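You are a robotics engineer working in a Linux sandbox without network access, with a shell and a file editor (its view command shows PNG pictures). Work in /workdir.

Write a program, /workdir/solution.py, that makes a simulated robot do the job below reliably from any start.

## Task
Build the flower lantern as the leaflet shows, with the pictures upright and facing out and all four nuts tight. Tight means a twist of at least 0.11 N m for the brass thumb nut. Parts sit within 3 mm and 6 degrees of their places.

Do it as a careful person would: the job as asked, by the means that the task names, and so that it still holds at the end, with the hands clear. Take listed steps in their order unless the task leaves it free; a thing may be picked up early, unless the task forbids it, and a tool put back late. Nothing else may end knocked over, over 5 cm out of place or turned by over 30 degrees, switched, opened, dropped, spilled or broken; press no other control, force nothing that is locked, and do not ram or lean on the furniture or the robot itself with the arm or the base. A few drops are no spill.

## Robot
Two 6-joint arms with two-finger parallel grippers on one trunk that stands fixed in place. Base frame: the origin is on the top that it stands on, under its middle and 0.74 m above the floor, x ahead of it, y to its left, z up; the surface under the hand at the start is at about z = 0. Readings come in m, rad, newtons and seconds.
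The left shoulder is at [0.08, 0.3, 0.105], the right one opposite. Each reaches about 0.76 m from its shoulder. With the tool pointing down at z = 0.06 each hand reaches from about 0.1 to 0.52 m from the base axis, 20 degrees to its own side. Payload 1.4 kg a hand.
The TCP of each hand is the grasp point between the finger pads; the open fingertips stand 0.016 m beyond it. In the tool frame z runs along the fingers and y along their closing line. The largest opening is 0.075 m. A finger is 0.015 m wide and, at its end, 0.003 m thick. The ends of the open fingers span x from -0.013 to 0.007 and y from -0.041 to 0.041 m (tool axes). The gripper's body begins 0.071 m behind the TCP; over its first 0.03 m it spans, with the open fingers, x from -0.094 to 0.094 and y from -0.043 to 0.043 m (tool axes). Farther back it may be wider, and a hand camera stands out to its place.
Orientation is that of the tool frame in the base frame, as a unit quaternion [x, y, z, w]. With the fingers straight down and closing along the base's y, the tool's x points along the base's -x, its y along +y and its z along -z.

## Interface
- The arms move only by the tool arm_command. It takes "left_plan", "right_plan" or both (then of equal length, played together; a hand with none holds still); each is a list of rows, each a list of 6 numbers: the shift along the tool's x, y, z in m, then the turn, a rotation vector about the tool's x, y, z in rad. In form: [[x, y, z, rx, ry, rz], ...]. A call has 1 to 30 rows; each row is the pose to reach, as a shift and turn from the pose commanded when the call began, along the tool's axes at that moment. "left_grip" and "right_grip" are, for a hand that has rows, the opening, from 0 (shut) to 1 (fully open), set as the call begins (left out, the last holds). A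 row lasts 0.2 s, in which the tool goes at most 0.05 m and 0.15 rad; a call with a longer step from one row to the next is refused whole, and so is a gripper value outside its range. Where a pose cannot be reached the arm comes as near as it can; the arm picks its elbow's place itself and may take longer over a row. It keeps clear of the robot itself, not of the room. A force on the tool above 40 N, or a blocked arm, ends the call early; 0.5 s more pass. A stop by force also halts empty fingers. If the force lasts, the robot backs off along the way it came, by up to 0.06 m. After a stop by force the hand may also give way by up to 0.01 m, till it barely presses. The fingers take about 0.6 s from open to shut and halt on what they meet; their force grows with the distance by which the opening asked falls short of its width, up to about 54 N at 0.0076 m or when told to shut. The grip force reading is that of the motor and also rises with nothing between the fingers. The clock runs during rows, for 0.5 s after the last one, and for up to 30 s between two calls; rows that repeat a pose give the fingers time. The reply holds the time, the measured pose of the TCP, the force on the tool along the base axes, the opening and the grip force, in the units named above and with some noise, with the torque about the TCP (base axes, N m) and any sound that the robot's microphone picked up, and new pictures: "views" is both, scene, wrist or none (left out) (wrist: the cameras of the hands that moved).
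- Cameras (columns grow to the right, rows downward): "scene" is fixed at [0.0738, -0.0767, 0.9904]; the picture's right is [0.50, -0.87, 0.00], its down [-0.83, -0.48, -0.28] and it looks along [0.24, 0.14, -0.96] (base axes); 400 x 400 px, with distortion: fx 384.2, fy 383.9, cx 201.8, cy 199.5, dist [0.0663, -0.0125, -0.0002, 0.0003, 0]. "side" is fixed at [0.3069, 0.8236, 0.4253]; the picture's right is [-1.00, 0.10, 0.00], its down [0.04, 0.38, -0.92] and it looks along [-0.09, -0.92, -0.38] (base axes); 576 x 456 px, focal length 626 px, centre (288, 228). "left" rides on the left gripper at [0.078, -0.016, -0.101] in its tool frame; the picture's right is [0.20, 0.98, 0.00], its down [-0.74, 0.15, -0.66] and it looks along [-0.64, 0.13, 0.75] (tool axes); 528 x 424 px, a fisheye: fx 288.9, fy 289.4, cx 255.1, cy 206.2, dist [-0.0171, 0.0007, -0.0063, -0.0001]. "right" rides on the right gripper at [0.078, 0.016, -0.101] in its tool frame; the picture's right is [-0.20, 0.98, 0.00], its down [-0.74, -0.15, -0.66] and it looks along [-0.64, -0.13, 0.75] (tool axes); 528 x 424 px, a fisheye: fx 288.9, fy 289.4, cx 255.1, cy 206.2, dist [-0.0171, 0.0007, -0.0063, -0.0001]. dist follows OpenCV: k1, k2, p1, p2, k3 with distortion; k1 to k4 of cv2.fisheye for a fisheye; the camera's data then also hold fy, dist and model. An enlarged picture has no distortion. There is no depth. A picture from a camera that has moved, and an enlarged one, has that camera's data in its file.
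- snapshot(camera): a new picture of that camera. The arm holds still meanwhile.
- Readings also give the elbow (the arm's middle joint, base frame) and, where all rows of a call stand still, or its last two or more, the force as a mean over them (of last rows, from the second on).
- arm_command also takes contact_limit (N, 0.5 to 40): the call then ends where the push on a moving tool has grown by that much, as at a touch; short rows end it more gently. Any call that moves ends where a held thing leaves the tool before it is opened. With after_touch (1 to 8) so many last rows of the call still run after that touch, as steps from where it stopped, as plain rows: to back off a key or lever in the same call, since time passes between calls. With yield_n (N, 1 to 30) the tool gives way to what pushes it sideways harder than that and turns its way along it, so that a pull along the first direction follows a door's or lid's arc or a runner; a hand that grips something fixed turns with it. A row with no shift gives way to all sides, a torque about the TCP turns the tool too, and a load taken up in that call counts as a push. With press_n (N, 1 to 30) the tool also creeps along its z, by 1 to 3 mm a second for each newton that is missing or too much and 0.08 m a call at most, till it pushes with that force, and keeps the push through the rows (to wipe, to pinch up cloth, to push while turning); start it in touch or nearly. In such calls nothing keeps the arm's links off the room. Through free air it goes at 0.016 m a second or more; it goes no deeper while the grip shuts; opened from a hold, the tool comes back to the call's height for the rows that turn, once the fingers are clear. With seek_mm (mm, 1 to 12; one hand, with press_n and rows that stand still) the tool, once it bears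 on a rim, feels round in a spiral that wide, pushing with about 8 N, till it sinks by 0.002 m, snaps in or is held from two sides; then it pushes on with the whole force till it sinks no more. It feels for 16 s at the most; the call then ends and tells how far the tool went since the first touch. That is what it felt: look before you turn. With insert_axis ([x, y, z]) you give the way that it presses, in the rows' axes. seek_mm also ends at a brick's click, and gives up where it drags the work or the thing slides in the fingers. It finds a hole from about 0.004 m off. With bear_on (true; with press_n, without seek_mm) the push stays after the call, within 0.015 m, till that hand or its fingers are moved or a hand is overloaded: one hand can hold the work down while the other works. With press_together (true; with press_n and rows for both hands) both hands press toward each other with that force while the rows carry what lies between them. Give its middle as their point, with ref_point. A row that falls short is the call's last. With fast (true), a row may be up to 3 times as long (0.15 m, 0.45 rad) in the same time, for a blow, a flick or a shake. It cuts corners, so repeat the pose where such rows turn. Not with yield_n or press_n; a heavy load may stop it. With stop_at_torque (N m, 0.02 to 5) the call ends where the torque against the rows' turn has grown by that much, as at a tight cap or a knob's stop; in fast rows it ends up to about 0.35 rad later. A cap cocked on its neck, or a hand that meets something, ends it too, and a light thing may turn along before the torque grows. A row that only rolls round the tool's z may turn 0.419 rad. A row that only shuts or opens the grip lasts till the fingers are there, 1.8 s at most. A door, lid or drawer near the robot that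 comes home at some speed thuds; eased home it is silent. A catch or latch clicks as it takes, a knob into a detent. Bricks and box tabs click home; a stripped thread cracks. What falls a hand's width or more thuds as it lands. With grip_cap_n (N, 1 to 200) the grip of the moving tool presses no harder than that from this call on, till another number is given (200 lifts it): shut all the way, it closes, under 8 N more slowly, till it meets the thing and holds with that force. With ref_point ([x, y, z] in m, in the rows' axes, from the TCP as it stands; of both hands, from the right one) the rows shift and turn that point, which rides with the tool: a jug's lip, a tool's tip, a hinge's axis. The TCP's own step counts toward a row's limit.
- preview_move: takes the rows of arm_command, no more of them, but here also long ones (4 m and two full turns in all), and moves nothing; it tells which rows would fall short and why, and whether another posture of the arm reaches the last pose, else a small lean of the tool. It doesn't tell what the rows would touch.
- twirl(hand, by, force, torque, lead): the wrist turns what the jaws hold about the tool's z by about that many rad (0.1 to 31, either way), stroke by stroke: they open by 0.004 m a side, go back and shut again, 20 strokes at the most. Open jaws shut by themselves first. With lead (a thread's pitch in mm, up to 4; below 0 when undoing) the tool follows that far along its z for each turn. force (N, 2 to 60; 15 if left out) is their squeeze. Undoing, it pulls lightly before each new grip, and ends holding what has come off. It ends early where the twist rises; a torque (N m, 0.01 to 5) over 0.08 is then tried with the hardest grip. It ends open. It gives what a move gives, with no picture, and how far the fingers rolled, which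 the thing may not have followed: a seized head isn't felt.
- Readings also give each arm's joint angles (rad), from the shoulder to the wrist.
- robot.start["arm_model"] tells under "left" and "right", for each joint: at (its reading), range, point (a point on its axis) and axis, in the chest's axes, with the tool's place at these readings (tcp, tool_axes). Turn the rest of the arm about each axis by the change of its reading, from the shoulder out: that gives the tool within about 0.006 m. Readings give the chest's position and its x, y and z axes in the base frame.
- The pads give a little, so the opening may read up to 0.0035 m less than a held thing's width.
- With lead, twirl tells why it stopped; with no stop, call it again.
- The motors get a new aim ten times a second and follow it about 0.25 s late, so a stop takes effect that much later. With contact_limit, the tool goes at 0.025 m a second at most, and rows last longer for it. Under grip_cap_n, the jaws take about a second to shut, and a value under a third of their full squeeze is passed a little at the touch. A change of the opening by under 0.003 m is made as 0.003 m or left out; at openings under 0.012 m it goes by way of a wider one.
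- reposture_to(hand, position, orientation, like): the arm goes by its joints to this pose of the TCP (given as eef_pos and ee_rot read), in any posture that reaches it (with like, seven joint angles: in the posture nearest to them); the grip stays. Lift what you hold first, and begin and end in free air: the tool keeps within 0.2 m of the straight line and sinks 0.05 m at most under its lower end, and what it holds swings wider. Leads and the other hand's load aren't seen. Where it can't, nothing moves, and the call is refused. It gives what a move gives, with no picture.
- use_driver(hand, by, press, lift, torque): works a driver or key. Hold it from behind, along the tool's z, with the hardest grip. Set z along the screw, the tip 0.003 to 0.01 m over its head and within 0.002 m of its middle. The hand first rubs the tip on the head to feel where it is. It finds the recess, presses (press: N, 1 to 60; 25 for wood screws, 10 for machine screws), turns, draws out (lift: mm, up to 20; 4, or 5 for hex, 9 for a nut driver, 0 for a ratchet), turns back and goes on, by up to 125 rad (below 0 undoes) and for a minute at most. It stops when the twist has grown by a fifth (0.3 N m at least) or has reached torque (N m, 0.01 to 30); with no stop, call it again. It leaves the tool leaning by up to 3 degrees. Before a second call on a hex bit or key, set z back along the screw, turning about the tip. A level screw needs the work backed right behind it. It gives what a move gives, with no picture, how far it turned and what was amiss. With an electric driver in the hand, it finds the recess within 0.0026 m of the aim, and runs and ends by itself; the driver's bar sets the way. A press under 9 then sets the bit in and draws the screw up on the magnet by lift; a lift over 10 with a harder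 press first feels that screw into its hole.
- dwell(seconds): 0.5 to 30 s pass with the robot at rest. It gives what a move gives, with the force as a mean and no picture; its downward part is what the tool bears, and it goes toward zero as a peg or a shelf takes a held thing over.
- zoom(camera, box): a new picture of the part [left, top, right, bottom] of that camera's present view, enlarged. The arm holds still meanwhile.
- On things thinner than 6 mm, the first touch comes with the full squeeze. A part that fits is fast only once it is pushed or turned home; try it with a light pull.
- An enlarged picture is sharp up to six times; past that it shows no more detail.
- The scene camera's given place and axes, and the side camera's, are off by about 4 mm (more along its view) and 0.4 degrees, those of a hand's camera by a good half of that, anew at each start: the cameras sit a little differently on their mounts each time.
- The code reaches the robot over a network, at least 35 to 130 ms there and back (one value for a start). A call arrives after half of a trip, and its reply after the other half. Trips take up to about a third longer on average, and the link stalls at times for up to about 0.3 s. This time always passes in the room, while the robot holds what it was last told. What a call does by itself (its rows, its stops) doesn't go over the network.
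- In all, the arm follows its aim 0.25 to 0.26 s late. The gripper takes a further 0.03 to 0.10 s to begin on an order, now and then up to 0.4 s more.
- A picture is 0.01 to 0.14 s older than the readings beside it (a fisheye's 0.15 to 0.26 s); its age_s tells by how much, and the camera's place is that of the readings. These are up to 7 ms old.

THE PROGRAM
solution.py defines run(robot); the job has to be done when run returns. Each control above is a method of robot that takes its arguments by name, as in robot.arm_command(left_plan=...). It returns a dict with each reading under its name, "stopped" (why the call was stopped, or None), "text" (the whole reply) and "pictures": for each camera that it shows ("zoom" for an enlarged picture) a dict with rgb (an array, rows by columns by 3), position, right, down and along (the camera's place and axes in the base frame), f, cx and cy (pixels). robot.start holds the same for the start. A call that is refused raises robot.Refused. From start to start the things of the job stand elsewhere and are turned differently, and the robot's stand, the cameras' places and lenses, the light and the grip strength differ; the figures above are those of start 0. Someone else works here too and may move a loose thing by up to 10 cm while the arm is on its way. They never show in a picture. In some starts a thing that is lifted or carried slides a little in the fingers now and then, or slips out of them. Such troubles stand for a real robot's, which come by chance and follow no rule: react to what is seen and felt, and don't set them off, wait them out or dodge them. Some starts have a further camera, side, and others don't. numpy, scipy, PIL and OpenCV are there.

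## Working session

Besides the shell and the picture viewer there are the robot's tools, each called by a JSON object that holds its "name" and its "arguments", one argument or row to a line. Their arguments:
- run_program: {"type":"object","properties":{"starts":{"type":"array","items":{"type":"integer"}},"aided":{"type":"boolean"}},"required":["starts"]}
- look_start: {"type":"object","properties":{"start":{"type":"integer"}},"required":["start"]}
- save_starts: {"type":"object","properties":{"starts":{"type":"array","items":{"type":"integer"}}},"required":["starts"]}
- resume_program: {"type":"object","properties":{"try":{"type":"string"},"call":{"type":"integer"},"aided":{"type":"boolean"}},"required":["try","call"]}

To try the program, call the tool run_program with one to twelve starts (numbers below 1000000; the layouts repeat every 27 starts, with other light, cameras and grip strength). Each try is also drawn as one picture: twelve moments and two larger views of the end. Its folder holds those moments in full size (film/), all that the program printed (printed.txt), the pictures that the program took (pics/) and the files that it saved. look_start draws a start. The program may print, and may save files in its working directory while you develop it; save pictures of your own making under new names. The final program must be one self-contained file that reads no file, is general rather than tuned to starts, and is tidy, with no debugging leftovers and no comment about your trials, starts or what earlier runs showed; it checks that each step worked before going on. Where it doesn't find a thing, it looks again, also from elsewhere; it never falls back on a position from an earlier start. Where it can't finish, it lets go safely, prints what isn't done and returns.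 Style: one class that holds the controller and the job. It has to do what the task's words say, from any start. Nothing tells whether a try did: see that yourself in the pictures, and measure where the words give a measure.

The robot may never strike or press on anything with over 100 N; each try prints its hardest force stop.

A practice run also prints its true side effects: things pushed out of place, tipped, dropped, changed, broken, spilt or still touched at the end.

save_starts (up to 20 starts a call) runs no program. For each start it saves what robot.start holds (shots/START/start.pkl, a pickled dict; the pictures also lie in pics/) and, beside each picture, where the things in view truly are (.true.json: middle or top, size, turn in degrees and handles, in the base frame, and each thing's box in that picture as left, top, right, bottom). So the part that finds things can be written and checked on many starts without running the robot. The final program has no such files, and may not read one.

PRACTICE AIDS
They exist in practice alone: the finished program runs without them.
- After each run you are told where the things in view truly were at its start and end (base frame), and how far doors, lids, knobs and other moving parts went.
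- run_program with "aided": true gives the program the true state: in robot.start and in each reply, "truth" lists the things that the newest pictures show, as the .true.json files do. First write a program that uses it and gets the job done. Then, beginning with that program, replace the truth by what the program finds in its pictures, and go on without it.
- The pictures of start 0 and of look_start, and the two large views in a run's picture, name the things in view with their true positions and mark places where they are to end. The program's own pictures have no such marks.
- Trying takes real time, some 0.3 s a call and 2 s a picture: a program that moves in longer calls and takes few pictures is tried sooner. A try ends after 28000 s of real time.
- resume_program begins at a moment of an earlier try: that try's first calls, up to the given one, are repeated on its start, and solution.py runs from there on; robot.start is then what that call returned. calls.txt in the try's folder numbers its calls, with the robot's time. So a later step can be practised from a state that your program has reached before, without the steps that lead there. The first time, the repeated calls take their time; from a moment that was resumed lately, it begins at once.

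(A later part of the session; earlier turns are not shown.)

```bash
cd /workdir/dev; cat p5_job.py
```

```text
    # ------------------------------------------------------------------ keeping track of things

    def fit_near(self, arm, thing, views, at, doubt):
        """Fits a thing within some doubt of a pose, and the doubt of the camera's place."""
        return self.fit(thing, views, at, doubt + carried(self.eye_cov(arm), (at - self.eye(arm))[:3, 3]))

    def refit(self, arm, part, views, at, doubt):
        """Locates a part of the lantern anew, within some doubt of a pose. Returns whether it was seen there."""
        fit = self.fit_near(arm, part, views, at, doubt)
        if fit.share >= SEEN:
            part.pose, part.on_base = fit.pose, inverse(self.base.pose) @ fit.pose
        return fit.share >= SEEN

    @staticmethod
    def likeliest(fits):
        """Of fits that allow for more and more, the first that is good; a later one has to be clearly better."""
        best = next(fits)
        while best.share < SURE and (fit := next(fits, None)):
            if fit.share > max(best.share + 0.15, SEEN) and fit.count > 30:
                best = fit
        return best

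    def refit_lantern(self, arm, views, shift):
        """Locates the lantern anew by its base and, once that is on, its frame. Returns the share of edges that were met."""
        share = 0.0
        for part in self.placed("frame") + [self.base]:
            on_base = inverse(self.base.pose) @ part.pose
            standing = pose([*self.base.pose[:2, 3], MAT_TOP], Z * yaw_of(self.base.pose)) @ on_base
            fit = self.likeliest(self.fit_near(arm, part, views, standing, flat(doubt, doubt / 0.06))
                                 for doubt in ([0.4 * MM] if share >= SEEN else [shift, shift + 0.004, shift + 0.01]))
            if fit.share >= SEEN:
                self.put(self.base, fit.pose @ inverse(on_base))
            share = max(share, fit.share)
        return share

    def view_lantern(self, arm, *subjects, shift=0.001):
        """Looks at the lantern and at some points, and locates it. Returns the pictures."""
        views = self.look(arm, *subjects or [place(self.base.pose, prism(square(BASE), 0, ROD_TOP))])
        if self.refit_lantern(arm, views, shift) < GLIMPSED:
            raise Trouble("the lantern is not where it was", self.base)
        return views

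    def holds(self, arm):
        return arm.held is not None and arm.opening > HANDLING[arm.held.kind].width * 0.8 - MM

    def check_hold(self, arm):
        if not self.holds(arm):
            raise Trouble(f"the {arm.held.kind} is not in the fingers")

    def held_pose(self, arm):
        return self.tool(arm) @ arm.in_hand

    def fit_held(self, arm, views, shifts, angles, sunk=0.0):
        """Fits the held thing, with doubts in millimetres and degrees in the plane of the pads and out of it."""
        tool = self.tool(arm)
        at = pose(sunk * unit(tool[:3, 1] * tool[2, 1] - Z)) @ self.eye(arm) @ arm.in_eye
        doubt = spread(np.take(shifts, [0, 1, 0]) * MM, np.take(angles, [1, 0, 1]) * DEG, tool)
        return self.fit(arm.held, views, at, carried(doubt, at[:3, 3] - place(tool, Z * 0.005)))

    def refit_held(self, arm, views):
        """Measures how the held thing lies in the fingers, where it may have slid."""
        self.check_hold(arm)
        stayed = self.fit_held(arm, views, (0.3, 0.08), (0.3, 0.05))
        depth = place(self.held_pose(arm), arm.held.shape.corners)[:, 2].max() - place(self.tool(arm), Z * FINGER_END)[2]
        slides = np.arange(-0.004, depth, 0.004) if stayed.share < 0.8 else [0.0]
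        slid = max((self.fit_held(arm, views, (2.5, 0.08), (3, 0.05), sunk) for sunk in slides), key=lambda fit: fit.share)
        turned = (self.fit_held(arm, views, (3, 0.08), (angle, 0.05)) for angle in (6, 10))
        best = self.likeliest(itertools.chain([slid if slid.share > stayed.share + 0.06 and slid.count > 30 else stayed], turned))
        if best.share < GLIMPSED and best.count > 30:
            raise Trouble(f"the {arm.held.kind} is not seen in the fingers")
        arm.in_hand = inverse(self.tool(arm)) @ best.pose
        if best is not stayed:
            arm.in_eye = inverse(self.eye(arm)) @ best.pose

    # ------------------------------------------------------------------ taking and letting go

    def park(self, arm):
        """Takes a hand out of the way of the other one and of the scene camera."""
        if abs(arm.q - PARKED).max() > 0.1:
            self.travel(arm, self.tool(arm, PARKED))

    def call_up(self, arm):
        """Makes an arm the one that works."""
        self.park(next(other for other in self.arms.values() if other is not arm))
        self.working = arm
        if arm.anchors < ANCHORS:
            self.calibrate(arm)

    def take(self, plan):
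        """Comes down on a thing, located once more from close by, and grips it."""
        arm, thing, how = plan.arm, plan.thing, HANDLING[plan.thing.kind]
        self.call_up(arm)
        in_stand, before = thing.kind == "panel" and thing.state == "loose", thing.pose
        top = self.above(arm, plan.start @ plan.grasp, how.rise)
        lookouts = [pose(-back * in_stand * before[:3, 1]) @ top for back in (0.04, 0.03, 0.02, 0.01, 0.0)]
        self.travel(arm, self.reachable(arm, lookouts), how.gape)
        if thing.state == "placed":
            self.view_lantern(arm)
        elif not self.relocate(thing, self.look(arm, place(before, thing.shape.corners)), self.guesses(thing.kind, before),
                               carried(self.eye_cov(arm), (before - self.eye(arm))[:3, 3])):
            raise Trouble(f"the {thing.kind} is not where it was", thing)
        start = min(thing.pose @ how.turns @ inverse(before) @ plan.start, key=lambda at: np.linalg.norm(gap(at, plan.start)[3:]))
        if np.linalg.norm(gap(start, plan.start)[3:]) > 12 * DEG:
            raise Trouble(f"the {thing.kind} lies otherwise than it seemed")
        target = start @ plan.grasp
        if not (self.settle(arm, self.above(arm, target, how.rise), np.array([2, 2, 4]) * MM)
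                and self.glide(arm, target, stride=0.01, hold=0)):
            raise Trouble(f"the {arm.name} hand does not get to the {thing.kind}")
        self.settle(arm, target, np.array([0.8, 0.8, 1.2]) * MM, tries=5)
        if np.linalg.norm((self.tool(arm) - target)[:3, 3]) > 0.005:
            raise Trouble(f"the {arm.name} hand is held up on its way down to the {thing.kind}")
        arm.held, arm.in_hand = thing, inverse(plan.grasp)
        thing.home, thing.tries, thing.shape = start, 0, SHAPES[thing.kind]
        if in_stand:
            self.holder("stand", start)
        self.grip(arm, 0, how.force, rows=4)
        self.check_hold(arm)
        views = self.look(arm, place(start, thing.shape.corners))
        arm.in_eye = inverse(self.eye(arm)) @ self.tool(arm) @ centred(inverse(self.tool(arm)) @ start, plan.grasp)
        fit = self.fit_held(arm, views, (0.4, 0.8), (0.25, 0.6))
        if fit.share >= SEEN:
            arm.in_eye = inverse(self.eye(arm)) @ fit.pose
        arm.in_hand = inverse(self.tool(arm)) @ self.eye(arm) @ arm.in_eye

    def withdraw(self, arm, height):
        """Raises the fingertips straight up."""
        tops = [self.above(arm, self.tool(arm), height, lean) for lean in (2, 3, 1, 4, 0, 6, -2)]
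        self.glide(arm, self.reachable(arm, tops))

    def lift(self, arm, height=0.025):
        """Lifts what a hand has taken clear of where it stood."""
        arm.held.state = "held"
        self.withdraw(arm, height)
        self.check_hold(arm)

    def release(self, arm, rise=True):
        """Opens the fingers and rises from what they held."""
        how, arm.held = HANDLING[arm.held.kind], None
        self.grip(arm, how.width + ROOM)
        if rise:
            self.withdraw(arm, how.rise)

    def guesses(self, kind, at):
        """The shapes and poses that a loose thing may have if it seems to be at some pose, each with its doubt."""
        if kind == "panel":
            return [(SHAPES[rack], at, flat(0.005, 4 * DEG)) for rack in RACKS]
        if kind == "base":
            poses = [(at, flat(0.006, 5 * DEG))]
        elif kind == "frame":
            poses = [(at, spread([0.004, 0.004, 0.003], np.array([2.5, 2.5, 4]) * DEG))]
        elif kind == "roof":
            poses = [(at, flat(0.004, 4 * DEG))] + [(at @ spin(2, yaw * DEG), spread([0.004, 0.004, 0.002], np.array([6, 6, 10]) * DEG))
                                                    for yaw in (0, 30, -30)]
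        elif kind == "post" and tilt_of(at) < 30 * DEG:
            poses = [(at @ spin(2, yaw * DEG), flat(0.003, 10 * DEG)) for yaw in (0, 30, -30)]
        elif kind == "post":
            doubts = flat(0.005, 6 * DEG), spread([0.005, 0.005, 0.004], 6 * DEG)
            poses = [(at, carried(doubt, -at[:3, 2] * POST_H / 2)) for doubt in doubts]
        else:
            middle = place(at, Z * TIPPING[kind].middle)
            floor = pose([*middle[:2], self.floor(middle)])
            poses = [(floor @ resting(kind, tilt), flat(0.004, 0.1 * DEG)) for tilt in ((0, np.pi) if kind == "nut" else (0,))]
            poses += [(floor @ spin(2, yaw * DEG) @ resting(kind, np.pi / 2), flat(0.004, 15 * DEG)) for yaw in range(0, 360, 45)]
        return [(SHAPES[kind], at, doubt) for at, doubt in poses]

    def flame_met(self, views, at):
        """How well pictures bear out the orange of the flame of a candle at some pose, from -1 to 1."""
        flame, wax = place(at, FLAME), [(at, SHAPES["candle"].solids[0], 0.0)]
        return sum(np.mean((2 * self.paint(view, view.rgb[..., 0] > 2 * view.rgb[..., 2], flame) - 1)
                           * ~self.hidden(view.pose[:3, 3], flame, wax)) / len(views) for view in views)

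    def relocate(self, thing, views, guesses, blur=0.0):
        """Takes the best fit from some guesses for a thing's pose. Returns whether it was seen."""
        fits = [(self.fit(thing, views, at, doubt + blur), thing.shape) for thing.shape, at, doubt in guesses]
        best, thing.shape = max(fits, key=lambda entry: entry[0].share + (
            0.2 * self.flame_met(views, entry[0].pose) if thing.kind == "candle" else 0))
        self.put(thing, best.pose)
        return best.share >= SEEN and best.count > 30

    def bring_down(self, arm, end, slotted=False):
        """Carries the held thing over a pose and lowers it there, if need be onto its peg or into its slot."""
        self.travel(arm, pose(Z * 0.03) @ end @ inverse(arm.in_hand))
        self.refit_held(arm, self.look(arm, place(self.held_pose(arm), arm.held.shape.corners)))
        for shift in (0, 1, -1, 2, -2) * slotted:
            shifted = end @ pose(Y * shift * 0.7 * MM)
            if self.enter(arm, np.array([pose(Z * (STAND_H + 0.003)), pose(Z * 0.005)]) @ shifted, [0 * Z], (0.5, 0.4, 1.5)) < 0.003:
                break
        self.lower(arm, end, 0, stride=0.008)
        self.settle(arm, end @ inverse(arm.in_hand), np.array([3, 3, 1]) * MM, tries=3)

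    def set_down(self, arm, end):
        """Sets the held thing down at a pose and lets go."""
        thing = arm.held
        self.bring_down(arm, end, thing.kind in ("post", "panel"))
        thing.pose, thing.state, thing.seat = self.held_pose(arm), "loose", None
        self.release(arm)

    def set_aside(self, plan):
        """Takes a loose thing and sets it down as planned, where it falls onto its nearest side or end."""
        thing = plan.thing
        self.take(plan)
        self.lift(plan.arm)
        self.set_down(plan.arm, plan.end)
        if thing.kind in TIPPING:
            middle = place(thing.pose, Z * TIPPING[thing.kind].middle)
            floor = pose([*middle[:2], self.floor(middle)], Z * np.arctan2(-thing.pose[0, 1], thing.pose[1, 1]))
            thing.pose = floor @ resting(thing.kind, np.round(tilt_of(thing.pose) / (np.pi / 2)) * np.pi / 2)

    def steer(self, plan):
        """Slides the lantern over the mat, holding it by one of its parts."""
        arm, handle = plan.arm, plan.thing
        self.take(plan)
        self.drag(arm, pose(Z * 0.0015) @ plan.bases @ handle.on_base @ inverse(arm.in_hand))
        self.put(self.base, level(self.held_pose(arm) @ inverse(handle.on_base)))
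        self.release(arm)
        self.view_lantern(arm, shift=0.003)

    # ------------------------------------------------------------------ a panel that has fallen

    def pinch(self, arm, panel, held, height):
        """Shuts the fingers on a panel at about some grasp, lifts it and measures how it lies in them."""
        arm.held, arm.in_hand = panel, inverse(held)
        self.grip(arm, 0, HANDLING["panel"].force, rows=4)
        self.check_hold(arm)
        self.lift(arm, height)
        views = self.look(arm, place(self.held_pose(arm), panel.shape.corners))
        arm.in_eye = inverse(self.eye(arm)) @ self.held_pose(arm)
        fit = self.likeliest(self.fit_held(arm, views, (doubt, 0.6), (doubt, 0.5)) for doubt in (2, 4, 7))
        arm.in_eye, arm.in_hand = inverse(self.eye(arm)) @ fit.pose, inverse(self.tool(arm)) @ fit.pose

    def scoop(self, plan):
        """Slips a finger under a fallen panel, located once more from close by, and picks it up."""
        arm, panel = plan.arm, plan.thing
        self.call_up(arm)
        self.travel(arm, panel.pose @ plan.scoop @ pose(-Z * 0.03), SCOOP_GAPE)
        fit = self.fit_near(arm, panel, self.look(arm, place(panel.pose, panel.shape.corners)), panel.pose, spread(MM, DEG))
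        if fit.share < GLIMPSED:
            raise Trouble("the fallen panel is not where it was", panel)
        target = fit.pose @ plan.scoop
        self.settle(arm, target @ pose(-Z * 0.022), np.array([2, 0.6, 2]) * MM, axes=target)
        self.glide(arm, target, stride=0.004)
        self.settle(arm, target, np.array([2, 1.5, 1.5]) * MM, axes=target, tries=3)
        panel.tries = 0
        self.pinch(arm, panel, plan.grasp, 0.07)

    def turn_upright(self, arm):
        """Works the fingers round a held panel to the middle of its top; it stands on the mat between them while they slide."""
        panel = arm.held
        for _ in range(5):
            across, _, up = place(inverse(arm.in_hand), Z * FINGER_END)
            if abs(across) < 0.018 and up > PANEL_H / 2 and arm.in_hand[2, 2] < -0.5:
                return
            plan = self.plan_regrip(arm)
            if not plan:
                break
            self.bring_down(arm, plan.end)
            self.grip(arm, CAGE_GAPE)
            self.glide(arm, plan.end @ plan.grasp, stride=0.006)
            self.settle(arm, plan.end @ plan.grasp, np.array([2, 2, 2]) * MM, tries=3)
            self.pinch(arm, panel, plan.grasp, 0.025)
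        raise Trouble("the panel cannot be turned upright")

    # ------------------------------------------------------------------ fitting parts into the lantern

    def sight(self, arm, seat):
        """Measures the held part and its seat in the same pictures. Returns the seat's pose."""
        part = arm.held
        corners = place(self.held_pose(arm), part.shape.corners)
        views = self.view_lantern(arm, np.r_[corners, corners - Z * 0.025])
        self.refit_held(arm, views)
        goal = self.base.pose @ seat
        if part.kind == "panel":
            posts = sorted(self.placed("post"), key=lambda post: np.linalg.norm(post.pose[:3, 3] - goal[:3, 3]))[:2]
            ends = []
            for post in posts:
                self.refit(arm, post, views, self.base.pose @ post.seat, flat(0.4 * MM, DEG))
                inward = max((X, Y, -X, -Y), key=lambda axis: (post.pose[:3, :3] @ axis) @ (goal - post.pose)[:3, 3])
                ends.append(place(post.pose, inward * (CORE + POST) / 4 + Z * POST_H))
            along = (ends[1] - ends[0]) * np.sign((ends[1] - ends[0]) @ goal[:3, 0])
            goal = pose([*np.mean(ends, 0)[:2], goal[2, 3]], Z * np.arctan2(along[1], along[0]))
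        return goal

    def lower(self, arm, goal, height, **options):
        """Moves the held part to a height over a goal."""
        self.glide(arm, pose(Z * height) @ goal @ inverse(arm.in_hand), **options)

    def enter(self, arm, way, points, within):
        """Lines some points of the held part up at the first pose of a way, and follows it. Returns how far they lag."""
        way, points = way @ inverse(arm.in_hand), place(arm.in_hand, points)
        if not self.settle(arm, way[0], np.array(within) * MM, points, way[0] @ arm.in_hand):
            return np.inf
        self.glide(arm, *way[1:], stride=0.003, lead=0.8)
        return (place(self.tool(arm), points) - place(way[-1], points))[:, 2].max()

    def pass_gate(self, arm, goal, gate):
        """Lowers the held part into a mouth that lies at some height over its goal. Returns whether it went in."""
        kind, how = arm.held.kind, HANDLING[arm.held.kind]
        if kind != "panel":
            points = prism(square(SPAN), 0, 0)[::2] if kind == "frame" else [0 * Z]
            way, within = np.array([pose(Z * (gate + 0.0025)), pose(Z * (gate - 0.0055))]) @ goal, 0.5 * how.play / MM
            return self.enter(arm, way, points, (within, within, 1.5)) < 0.003 + 0.1 * how.rest
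        side = np.sign(arm.in_hand[0, 0])
        corner = X * side * PANEL / 2

        def tilted(*stops):
            return np.array([goal @ pose(corner + X * side * out * MM + Z * (gate - depth * MM), Y * side * tilt * DEG)
                             @ pose(-corner) for tilt, out, depth in stops])

        return (self.enter(arm, tilted((6, -1.5, -2.5), (6, -1.5, 5.5)), [corner], (1, 0.25, 1.5)) < 0.003 and
                self.enter(arm, tilted((6, -0.5, 5.5), (6, 2, 6), (2, 2, 7), (0, 1, 8)), [-corner], (2, 0.3, 1.5)) < 0.003)

    def sink(self, arm, goal, *heights):
        """Lets the held part down by stages to some heights over its goal. Returns whether it followed."""
        for height in heights:
            self.lower(arm, goal, height, stride=0.008)
            if self.stopped or (self.held_pose(arm) - goal)[2, 3] > max(height, 0) + 0.004:
                return False
        return True

    def insert(self, arm, seat):
        """Carries the held part over its seat and down into it, looking before each mouth and at the end."""
        part, how, misses, pushes = arm.held, HANDLING[arm.held.kind], 0, 0

        def over(goal, height, aside=0.0):
            return pose(Z * height) @ goal @ inverse(arm.in_hand) @ pose(Y * arm.side * aside)

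        heights = how.drop + np.linspace(how.spare, -0.004, 6)
        self.travel(arm, self.reachable(arm, [over(self.base.pose @ seat, height, how.aside) for height in heights]))
        for _ in range(16):
            goal = self.sight(arm, seat)
            off = place(self.held_pose(arm), part.shape.corners) - place(goal, part.shape.corners)
            height, astray = off[:, 2].max(), np.linalg.norm(off[:, :2].mean(0))
            hidden_and_down = part.kind == "panel" and pushes > 1 and height < 0.022  # it may have slid unseen
            if (height < how.rest + 0.002 or hidden_and_down) and astray < 0.003:
                return
            gates = [gate for gate in how.gates if gate < height + 0.0025]
            if astray > 0.005:
                clear = how.gates[0] + 0.007
                self.glide(arm, pose(Z * max(clear - off[:, 2].min(), 0)) @ self.tool(arm),
                           over(goal, clear + MM, how.aside), over(goal, clear), stride=0.005)
            elif not gates:
                pushes += 1
                self.lower(arm, goal, how.rest - 0.004)
            else:
                dither = unit((goal - self.eye(arm))[:3, 3] * [1, 1, 0]) * how.play * (0, 0, 1, -1, 2, -2)[misses % 6]
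                if not (self.pass_gate(arm, pose(dither) @ goal, gates[0]) and (gates[0] < 0.01 or self.sink(
                        arm, goal, *[gates[0] - 0.018] * (gates[0] > 0.03), gates[1] + 0.005 if gates[1:] else -0.001))):
                    misses, up = misses + 1, gates[0] + 0.008 - (self.held_pose(arm) - goal)[2, 3]
                    self.glide(arm, pose(Z * max(up, 0.004)) @ self.tool(arm), stride=0.005)
        raise Trouble(f"the {part.kind} does not go into its place")

    def install(self, plan):
        """Takes a part unless it is held, puts it in its seat, lets go and checks that it is there."""
        arm, part, how = plan.arm, plan.thing, HANDLING[plan.thing.kind]
        seat = inverse(self.base.pose) @ plan.end
        if not arm.held:
            self.take(plan)
            self.lift(arm)
        self.call_up(arm)
        part.seat, part.tries = seat, part.tries + 1
        self.insert(arm, seat)
        part.state, part.on_base = "placed", pose(Z * how.rest) @ seat
        self.put(self.base, self.base.pose)
        self.release(arm, rise=part.kind != "nut")
        views = self.view_lantern(arm, place(part.pose, part.shape.corners))
        if not self.refit(arm, part, views, part.pose, spread(0.7 * MM, DEG)):
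            raise Trouble(f"the {part.kind} is not seen in its place", part)

    # ------------------------------------------------------------------ the nuts

    def swing(self, arm, tools, width):
        """Sets the fingers and then swings the tool briskly through some poses. Returns the twist left in the wrist."""
        q = self.aim(arm, tools)
        q += arm.bias + STICTION * np.tanh(np.diff(np.r_[[arm.q], q], axis=0) / 0.01)
        corners = np.r_[[self.joints(arm, arm.command)], q]
        self.follow(arm, corners, stride=0.14, hold=0, width=width, fast=True, grip_cap_n=200)
        return abs(self.joints(arm, arm.command) - arm.q)[5] * STIFFNESS[5]

    def tighten(self, arm, tool, press):
        """Turns a seated nut with the hardest grip, pressing the lantern onto the mat. Returns the twist at each step."""
        self.grip(arm, 0, rows=3)
        inward = unit((self.base.pose - tool)[:3, 3] * [1, 1, 0])
        start, axis, twists = self.tool(arm), pose(place(tool, [-0.001, 0, 0.011])), [0.0]
        for angle in np.arange(0, 50, 5) * DEG:
            q = self.aim(arm, axis @ spin(2, -angle) @ inverse(axis) @ start)
            slope = np.array([gap(self.forward(arm, q), self.forward(arm, q + step)) for step in 1e-5 * np.eye(6)]) / 1e-5
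            if not self.follow(arm, [q + slope[:, :3] @ (press * (0.1 * inward - Z)) / STIFFNESS], hold=0):
                break
            twists.append(-arm.side * (q - arm.q)[5] * STIFFNESS[5])
            if twists[-1] > TWIST_ENOUGH or (max(twists) > TWIST_FIRM and twists[-1] < max(twists) - 0.01):
                break
        self.follow(arm, [arm.q])
        self.grip(arm, 2 * NUT + ROOM)
        return np.array(twists)

    def run_down(self, arm, stroke, height):
        """Turns a nut with a light grip for up to three strokes. Returns how high it should be then, and whether it went freely."""
        rows, pitch = stroke.tools, THREAD_PITCH * stroke.angle / (2 * np.pi)
        for _ in range(np.clip(round(max(height, 0.5 * MM) / pitch), 1, 3)):
            rows = pose(-Z * min(pitch, height)) @ rows
            twist = self.swing(arm, rows[1:], 2 * NUT - 0.0037)
            if self.stopped or arm.opening < arm.width + 0.7 * MM or twist > TWIST_SEATED and height < pitch + 1.5 * MM:
                self.grip(arm, 2 * NUT + ROOM)
                return height, False
            self.swing(arm, rows[-2::-1], 2 * NUT + ROOM)
            height = max(height - pitch, 0.0)
        return height, True

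    def screw(self, arm, nut):
        """Runs a nut down its rod, stroke by stroke, and tightens it once it resists or sinks no further."""
        before, free, slips, presses = np.inf, True, 0, list(PRESSES)
        for _ in range(30):
            views = self.view_lantern(arm, place(nut.pose, nut.shape.corners), shift=0.002)
            rod = self.base.pose @ nut.seat
            guess = pose(Z * np.clip((nut.pose - rod)[2, 3], 0, NUT_START)) @ rod
            if not self.refit(arm, nut, views, guess, spread([0.4 * MM, 0.4 * MM, MM], 0.1 * DEG)):
                raise Trouble("a nut is not seen on its rod", nut)
            height = max((nut.pose - rod)[2, 3], 0.0)
            stroke = self.plan_stroke(arm, np.r_[nut.pose[:2, 3], rod[2, 3] + height])
            if not stroke or not presses or slips > 3:
                break
            rows = stroke.tools
            self.glide(arm, *rows[:np.argmin([np.linalg.norm(gap(self.tool(arm), row)) for row in rows]) + 1][::-1], width=2 * NUT + ROOM)
            if height < 1.5 * MM and (not free or height > before - 0.15 * MM):
                self.settle(arm, rows[1], np.array([0.7, 0.7, 1.5]) * MM, tries=4)
                twists = self.tighten(arm, rows[1], presses.pop(0))
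                nut.firm_steps += np.sum(twists > TWIST_FIRM)
                nut.tight = twists.max() > TWIST_ENOUGH or nut.firm_steps >= FIRM_STEPS
                if nut.tight:
                    return self.withdraw(arm, 0.03)
                before, free = np.inf, twists.max() < (TWIST_FIRM if height > 0.8 * MM else TWIST_SEATED)
            else:
                before, (height, free) = height, self.run_down(arm, stroke, height)
                slips += not free and height > 3 * MM
                nut.on_base = pose(Z * height) @ nut.seat
                self.put(self.base, self.base.pose)
        raise Trouble("a nut does not become tight")
```

```bash
cd /workdir/dev; cat p6_find.py; cat p7_top.py
```

```text
    # ------------------------------------------------------------------ finding the mat and the parts

    def place_mat(self, views):
        """Puts the mat where green ends along the most of its outline. Returns the share of the outline that is seen."""
        step, best = 0.004, 0.0
        cells = np.stack(np.meshgrid(np.arange(-0.1, 0.9, step), np.arange(-1, 1, step), [MAT_TOP], indexing="ij"), -1)[:, :, 0]
        green = np.max([self.paint(view, self.is_green(view.rgb), cells) for view in views], axis=0)
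        offsets = np.moveaxis(np.mgrid[-90:91, -90:91], 0, -1) * step
        for yaw in np.arange(-30, 30.1, 0.5) * DEG:
            outside = (abs(offsets @ turn(Z * yaw)[:2, :2]) - MAT_HALF).max(-1) / 0.012
            kernel = -outside * np.exp(-outside ** 2)
            score = cv2.filter2D(green, -1, kernel / kernel[kernel > 0].sum(), borderType=cv2.BORDER_CONSTANT)
            if score.max() > best:
                best, self.mat = score.max(), pose(cells.reshape(-1, 3)[score.argmax()], Z * yaw)
        return best

    def paint(self, view, mask, points):
        """A mask's values where a view shows some points; zero outside the picture."""
        return self.sample(np.pad(mask.astype(np.float32), 1), self.project(view, points) + 1)

    def find_mat(self):
        """Clears both hands away and finds the mat, in pictures from before and after that."""
        def picture(camera):
            return self.make_view(camera, self.robot.snapshot(camera=camera)["pictures"][camera])

        fixed, riding = [self.make_view("scene", self.robot.start["pictures"]["scene"])], []
        for arm in self.arms.values():
            self.rise(arm)
            riding.append(picture(arm.name))
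            self.follow(arm, [PARKED])
        fixed.append(picture("scene"))
        if self.place_mat(fixed) < 0.4 and self.place_mat(fixed + riding) < 0.25:
            raise Trouble("the mat is not in sight")

    def keep(self, view, green):
        """Keeps a picture for the search, its pixels labelled by the material whose colour is the nearest."""
        r, g, b = np.moveaxis(np.log((view.rgb + 4) / (green + 4)), -1, 0)
        tints = np.dstack([r - g, g - b, (r + g + b) / 20])[:, :, None]
        view.labels = np.argmin(((tints - np.array(list(TINTS.values()), np.float32)) ** 2).sum(-1), -1).astype(np.int8)
        view.open = np.ones(view.labels.shape, bool)
        self.mask(view, view.hand + self.blockers(*self.placed() * (self.base.state == "lost")))
        self.views.append(view)

    def mask(self, view, blockers):
        """Marks the pixels of a kept picture that some solids account for."""
        pixels = (np.mgrid[:132, :132].T.reshape(-1, 2) + 0.5) * view.size / 132 - 0.5
        covered = self.hidden(view.pose[:3, 3], place(view.pose, self.rays(view, pixels)),
                              [(at, planes, margin + 1.5 * MM) for at, planes, margin in blockers])
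        view.open &= cv2.resize(covered.reshape(132, 132).astype(np.uint8), view.size, interpolation=cv2.INTER_NEAREST) == 0

    def votes(self, view, materials, points, among=True):
        """For some points: whether a kept picture shows them in the colour of some materials, and whether at all."""
        coloured = np.isin(view.labels, [list(TINTS).index(material) for material in materials])
        return np.array([self.paint(view, mask & among, points) for mask in (coloured, view.labels >= 0)])

    def candidates(self, kind, signs):
        """The poses at which a kind's shape fits the space that has its colour in the kept pictures, the best first."""
        step, low, high, found = 0.004, TABLE_SPOTS.min(0), TABLE_SPOTS.max(0), []
        cells = place(self.mat, np.moveaxis(np.mgrid[low[0]:high[0]:step, low[1]:high[1]:step, :1], 0, -1)[:, :, 0])
        cells[..., 2] = self.floor(cells)
        offsets = np.moveaxis(np.mgrid[-24:25, -24:25, :1], 0, -1).reshape(-1, 3) * step
        for sign in signs:
            rests = spin(2, np.arange(0, sign.period, 6) * DEG) @ sign.rest
            scores = np.zeros((len(rests), *cells.shape[:2]))
            for height, material in sign.layers.items():
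                hits, seen = sum(self.votes(view, [material], cells + Z * height, view.open) for view in self.views)
                share = (hits - 0.3 * seen) / (seen + 1) / len(sign.layers)
                for rest, score in zip(rests, scores):
                    local = np.c_[place(inverse(rest), offsets + Z * height), np.ones(len(offsets))].T
                    outside = np.min([(planes @ local).max(0) for planes in SHAPES[kind].solids], axis=0).reshape(49, 49)
                    inner, ring = outside < step / 2, (outside > step) & (outside < 3.5 * step)
                    score += cv2.filter2D(share, -1, inner / inner.sum(), borderType=cv2.BORDER_CONSTANT)
                    score -= 0.7 * cv2.filter2D(np.maximum(share, 0), -1, ring / ring.sum(), borderType=cv2.BORDER_CONSTANT)
            best = scores.max(0)
            found += [(best[i, j], pose(cells[i, j], Z * yaw_of(self.mat)) @ rests[scores[:, i, j].argmax()])
                      for i, j in np.argwhere((best == ndimage.maximum_filter(best, 9)) & (best > sign.least))]
        return [at for _, at in sorted(found, key=lambda entry: -entry[0])]

    def tally(self, thing, view, materials, points):
        """How many of some points of a thing a kept picture shows in the colour of some materials, and how many at all."""
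        points = place(thing.pose, points)
        covered = self.hidden(view.pose[:3, 3], points, self.blockers(thing) + view.hand)
        return self.votes(view, materials, points)[:, 0] @ ~covered

    def best_views(self, thing):
        """Up to four kept pictures that show much of a thing in its colour."""
        points, materials = SHAPES[thing.kind].dots, SIGNS[thing.kind][0].layers.values()
        hits, seen = np.array([self.tally(thing, view, materials, points[::len(points) // 200 + 1]) for view in self.views]).T
        sizes = hits * (hits > 0.4 * seen) / [np.linalg.norm((view.pose - thing.pose)[:3, 3]) for view in self.views]
        return [self.views[i] for i in np.argsort(-sizes)[:4] if sizes[i] > 0.25 * sizes.max()]

    def put(self, thing, at):
        """Notes a thing's pose; the lantern's parts ride on its base."""
        thing.pose = at
        for part in self.placed() if thing is self.base else []:
            part.pose = at @ part.on_base

    def confirm(self, thing, guesses):
        """Whether colours and edges in at least two kept pictures bear out one of some guesses, which lie close together."""
        before = thing.pose
        self.put(thing, guesses[0][1])
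        views = self.best_views(thing)
        if len(views) > 1 and self.relocate(thing, views, guesses) and len(self.best_views(thing)) > 1 and all(
                np.linalg.norm((other.pose - thing.pose)[:3, 3]) > 0.015 for other in self.loose(thing.kind)):
            return True
        self.put(thing, before)
        return False

    def holder(self, kind, at):
        """Notes a stand, a peg or the rails, unless they are known."""
        if all(thing.kind != kind or np.linalg.norm((thing.pose - at)[:3, 3]) > 0.03 for thing in self.things):
            self.things.append(Record(kind=kind, shape=SHAPES[kind], pose=at, state="fixed"))

    def flowers(self, panel):
        """How much the kept pictures speak for flowers on the upper half of a panel's front, and for a blank back."""
        face, front = self.rng.uniform([-0.03, 0, 0.04], [0.03, 0, 0.085], (300, 3)), 0.0
        for view in self.views:
            flowers, seen = self.tally(panel, view, ["brass", "red", "blue"], face)
            facing = unit(place(panel.pose, Z * PANEL_H / 2) - view.pose[:3, 3]) @ panel.pose[:3, 1]
            front += (flowers - 0.015 * seen) * np.sign(facing) * (abs(facing) > 0.45)
        return front

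    def face_panel(self, panel):
        """Turns the pose of a panel in its stand round if its picture is on the other face. Returns whether the kept pictures tell."""
        front = self.flowers(panel)
        return front > 10 or front < -10 and self.relocate(panel, self.best_views(panel), self.guesses("panel", panel.pose @ spin(2, np.pi)))

    def pale_plates(self, view):
        """The poses, each with its doubt, at which a panel would look like a pale four-cornered patch of a kept picture."""
        masks = [view.rgb.min(-1) > level for level in range(60, 250, 25)] + [view.labels == list(TINTS).index("cream")]
        model, plates = np.insert(square(PANEL, (0, PANEL_H / 2), PANEL_H), 1, 0, axis=1), []
        for mask in masks:
            mask = cv2.morphologyEx(mask.astype(np.uint8), cv2.MORPH_OPEN, np.ones((3, 3), np.uint8))
            for hull in map(cv2.convexHull, cv2.findContours(mask, cv2.RETR_LIST, cv2.CHAIN_APPROX_SIMPLE)[0]):
                size = cv2.arcLength(hull, True)
                corners = cv2.approxPolyDP(hull, 0.03 * size, True)[:, 0]
                for first in range(2 * (len(corners) == 4 and cv2.contourArea(hull) > 1000)):
                    rays = (np.roll(corners, first, axis=0) - view.c) / view.f
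                    _, turns, shifts, misses = cv2.solvePnPGeneric(model, rays, np.eye(3), None, flags=cv2.SOLVEPNP_IPPE)
                    plates += [(miss * view.f[0] / size, view.pose @ pose(shift[:, 0], turned[:, 0]))
                               for turned, shift, miss in zip(turns, shifts, np.ravel(misses))]
        return [(miss, at, carried(spread(0.003, 4 * DEG), -at[:3, 2] * PANEL_H / 2) + np.outer(sight, sight))
                for miss, at in plates for sight in [np.r_[0.025 * (at - view.pose)[:3, 3], 0, 0, 0]]
                if miss < 0.008 and -0.015 < place(at, model)[:, 2].min() < 0.04]

    def detect_fallen(self, panel):
        """Looks for a panel that has left its stand in the kept pictures; unless they show its top, it has turned the least way."""
        last, tried = panel.pose, [place(other.pose, Z * PANEL_H / 2) for other in self.things if other.kind == "panel" and other.state != "lost"]
        for _, at, doubt in sorted((plate for view in self.views for plate in self.pale_plates(view)), key=lambda plate: plate[0]):
            middle = place(at, Z * PANEL_H / 2)
            if len(tried) < 8 and np.linalg.norm(middle - last[:3, 3]) < 0.35 and all(np.linalg.norm(middle - other) > 0.02 for other in tried):
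                tried.append(middle)
                panel.shape = SHAPES["panel"]
                fit = self.fit(panel, self.views, at, doubt)
                if fit.share > SEEN and fit.share * fit.count > 130:
                    scores = [self.flowers(panel) - 6 * np.linalg.norm(gap(last, panel.pose)[3:]) for panel.pose in fit.pose @ FLIPS]
                    panel.pose, panel.state = fit.pose @ FLIPS[np.argmax(scores)], "fallen"
                    return

    def adopt(self, thing):
        """Notes a thing that has been found on the table, with what it stands in or lies on."""
        thing.state, thing.seat = "loose", None
        for view in self.views:
            self.mask(view, [(thing.pose, planes, 0.5 * MM) for planes in thing.shape.solids])
        if thing.kind == "post" and tilt_of(thing.pose) < 30 * DEG:
            self.holder("peg", thing.pose)
        if thing.kind == "frame" and all(other.kind != "rails" for other in self.things):
            rails = [at for at in self.candidates("rails", [RAILS]) if np.linalg.norm((at - thing.pose)[:2, 3]) < 0.12]
            if rails:
                self.holder("rails", rails[0])

    def detect(self, kind):
        """Looks for the lost things of a kind in the kept pictures: where they were being put, and on the table."""
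        if len(self.views) < 2 or not self.lost(kind):
            return
        for thing in self.lost(kind):
            vacant = thing.seat is not None and any(np.allclose(seat[:3, 3], thing.seat[:3, 3]) for seat in self.free_seats(kind))
            if vacant and self.base.state != "lost":
                seated = self.base.pose @ pose(Z * HANDLING[kind].rest) @ thing.seat
                if self.confirm(thing, [(SHAPES[kind], seated, spread([0.5 * MM, 0.5 * MM, 2 * MM], DEG))]):
                    thing.state, thing.on_base = "placed", inverse(self.base.pose) @ thing.pose
        signs = SIGNS[kind][:1 if self.lost("panel") else None]  # an unknown stand looks like a lying post
        places = self.candidates(kind, signs)[:len(self.lost(kind)) + 4]
        if kind == "base" and self.placed():
            last = yaw_of(self.base.pose)
            places = [pose(at[:3, 3], Z * (last + wrap(yaw_of(at) - last, np.pi / 2))) for at in [self.base.pose] + places]
        for at in places:
            for thing in self.lost(kind)[:1]:
                if self.confirm(thing, self.guesses(kind, at)) and (kind != "panel" or self.face_panel(thing)):
                    self.adopt(thing)
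        for thing in self.lost(kind) * (kind == "panel"):
            if thing.home is not None:
                self.detect_fallen(thing)

    def lost(self, kind=None):
        return [thing for thing in self.things if thing.state == "lost" and kind in (None, thing.kind)]

    def clutter(self):
        """Points on whatever may stand to the left and right of the mat, where none of the kit's parts is."""
        spots = place(self.mat, SIDE_SPOTS) - Z * MAT_TOP
        return spots[KDTree([thing.pose[:2, 3] for thing in self.things]).query(spots[:, :2])[0] > 0.045 + 0.8 * spots[:, 2]]

    def survey(self):
        """Looks round the table till all lost things are found, first near where they were; the hands stay above them."""
        spots, beyond = place(self.mat, TABLE_SPOTS), np.maximum(abs(TABLE_SPOTS[:, :2]) - MAT_HALF, 0)
        self.views, self.unseen = [], np.exp(-np.linalg.norm(beyond, axis=1) / 0.1) * (spots[:, 0] > 0)
        if self.working:
            self.rise(self.working)
            self.unseen += 10 * np.exp(-(KDTree([thing.pose[:2, 3] for thing in self.lost()]).query(spots[:, :2])[0] / 0.1) ** 2)
        try:
            for _ in range(10):
                if self.lost():
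                    self.ceiling = np.r_[self.clutter(), spots + Z * max(thing.shape.corners[:, 2].max() for thing in self.lost())]
                    self.explore()
                    for kind in SIGNS:
                        self.detect(kind)
        finally:
            self.views, self.ceiling = [], self.clutter()

    # ------------------------------------------------------------------ the job

    def fasten(self, nut):
        """Screws a nut tight, with the hand that is at work if that does it about as well as the other."""
        axis = (self.base.pose @ nut.seat)[:3, 3] + Z * NUT_START
        strokes = [stroke for arm in self.arms.values() if (stroke := self.plan_stroke(arm, axis))]
        if not strokes:
            raise Trouble("a nut cannot be turned where it is")
        stroke = max(strokes, key=lambda stroke: stroke.pace * (1.5 if stroke.arm is self.working else 1))
        arm, tool = stroke.arm, stroke.tools[len(stroke.tools) // 2]
        self.call_up(arm)
        if np.linalg.norm((self.tool(arm) - tool)[:3, 3]) > 0.02:
            self.travel(arm, self.above(arm, tool, 0.02), HANDLING["nut"].gape)
        self.screw(arm, nut)

    def put_back(self, arm):
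        """Sets the held thing down where it was taken from."""
        thing = arm.held
        self.call_up(arm)
        self.set_down(arm, thing.home)
        thing.state = "lost"

    def advance(self, kind):
        """Takes the next step toward having all parts of a kind in the lantern."""
        if self.lost("base"):
            raise Trouble("the lantern's base is not found")
        for arm in self.arms.values():
            if arm.held:
                if arm.held.kind == "panel":
                    self.turn_upright(arm)
                plan = arm.held.seat is not None and arm.held.tries < 3 and self.plan_seating_held(arm)
                return self.install(plan) if plan else self.put_back(arm)
        for nut in self.placed("nut"):
            if not nut.tight:
                return self.fasten(nut)
        for part in sorted(self.loose(kind), key=lambda thing: thing.pose[0, 3]):
            if kind in TIPPING and tilt_of(part.pose) > 30 * DEG:
                plan = self.plan_tipping(part)
                if plan:
                    return self.set_aside(plan)
                continue
            plan = self.plan_seating(part)
            awkward = not plan or plan.cost > (AWKWARD.get(kind, 9) if self.placed("panel") else 9)
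            if not self.steered and (awkward or kind == "nut" and self.overreach(self.base.pose[:3, 3]) > 0.025):
                steering = self.plan_steering(part)
                if steering:
                    self.steered = True
                    return self.steer(steering)
            if plan:
                self.steered = False
                return self.install(plan)
        for part in self.things:
            if part.state == "fallen":
                if plan := self.plan_scoop(part):
                    return self.scoop(plan)
                raise Trouble("no finger gets under the fallen panel", part)
        for part in self.loose(kind) * (kind != "panel"):
            if tilt_of(part.pose) < 30 * DEG and (plan := self.plan_relay(part)):
                return self.set_aside(plan)
        raise Trouble(f"no {kind} can be brought to its place", *self.loose(kind)[-1:])

    def undone(self):
        """The kinds of parts that are not all in place yet, or not tight, in the leaflet's order."""
        return [kind for kind in HANDLING
                if sum(kind != "nut" or part.tight for part in self.placed(kind)) < COUNTS[kind]]

    def make_safe(self, lost):
        """After a failed step: lets go of what has not been lifted, takes the hand clear, and notes what is lost."""
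        arm = self.working
        if arm and arm.held and not (arm.held.state == "held" and self.holds(arm)):
            thing = arm.held
            thing.pose = self.held_pose(arm) if thing.state == "held" else thing.pose
            (self.base if thing.state == "placed" else thing).state = "lost"
            self.release(arm, rise=False)
        elif arm and not arm.held and arm.width < 2 * NUT:
            self.grip(arm, 2 * NUT + ROOM)
        if lost:
            lost.state = "lost"
        for candle in self.placed("candle") if self.lost("base") and len(self.placed("panel")) < 3 else []:
            candle.state = "lost"
        if arm:
            arm.shunned.append(arm.goal)
            self.rise(arm)

    def build(self):
        """Goes through the leaflet's steps; after one that fails, it goes on from what is then seen."""
        self.find_mat()
        attempts = collections.Counter()
        while self.undone():
            stage = sum(1 + part.tight for part in self.placed())
            attempts[stage] += 1
            for arm in self.arms.values():
                arm.shunned *= attempts[stage] > 1
            if attempts[stage] > ATTEMPTS:
                raise Trouble("the same step keeps failing")
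            try:
                if self.lost():
                    self.survey()
                for kind in self.undone()[:1]:
                    self.advance(kind)
            except self.failures as failure:
                print("Trying again:", failure)
                self.make_safe(getattr(failure, "lost", None))

    def clear_away(self):
        """Puts back whatever is held and takes both hands away."""
        for arm in sorted(self.arms.values(), key=lambda arm: arm is not self.working):
            try:
                if arm.held:
                    self.put_back(arm)
                self.park(arm)
            except self.failures:
                if arm.held:
                    self.release(arm, rise=False)
                self.rise(arm)

    def run(self):
        try:
            self.build()
        except self.failures as failure:
            print("Giving up:", failure)
        self.clear_away()
        print("Not done: " + ", ".join(self.undone()) if self.undone() else "The lantern is built.")


def run(robot):
    LanternBuilder(robot).run()
```

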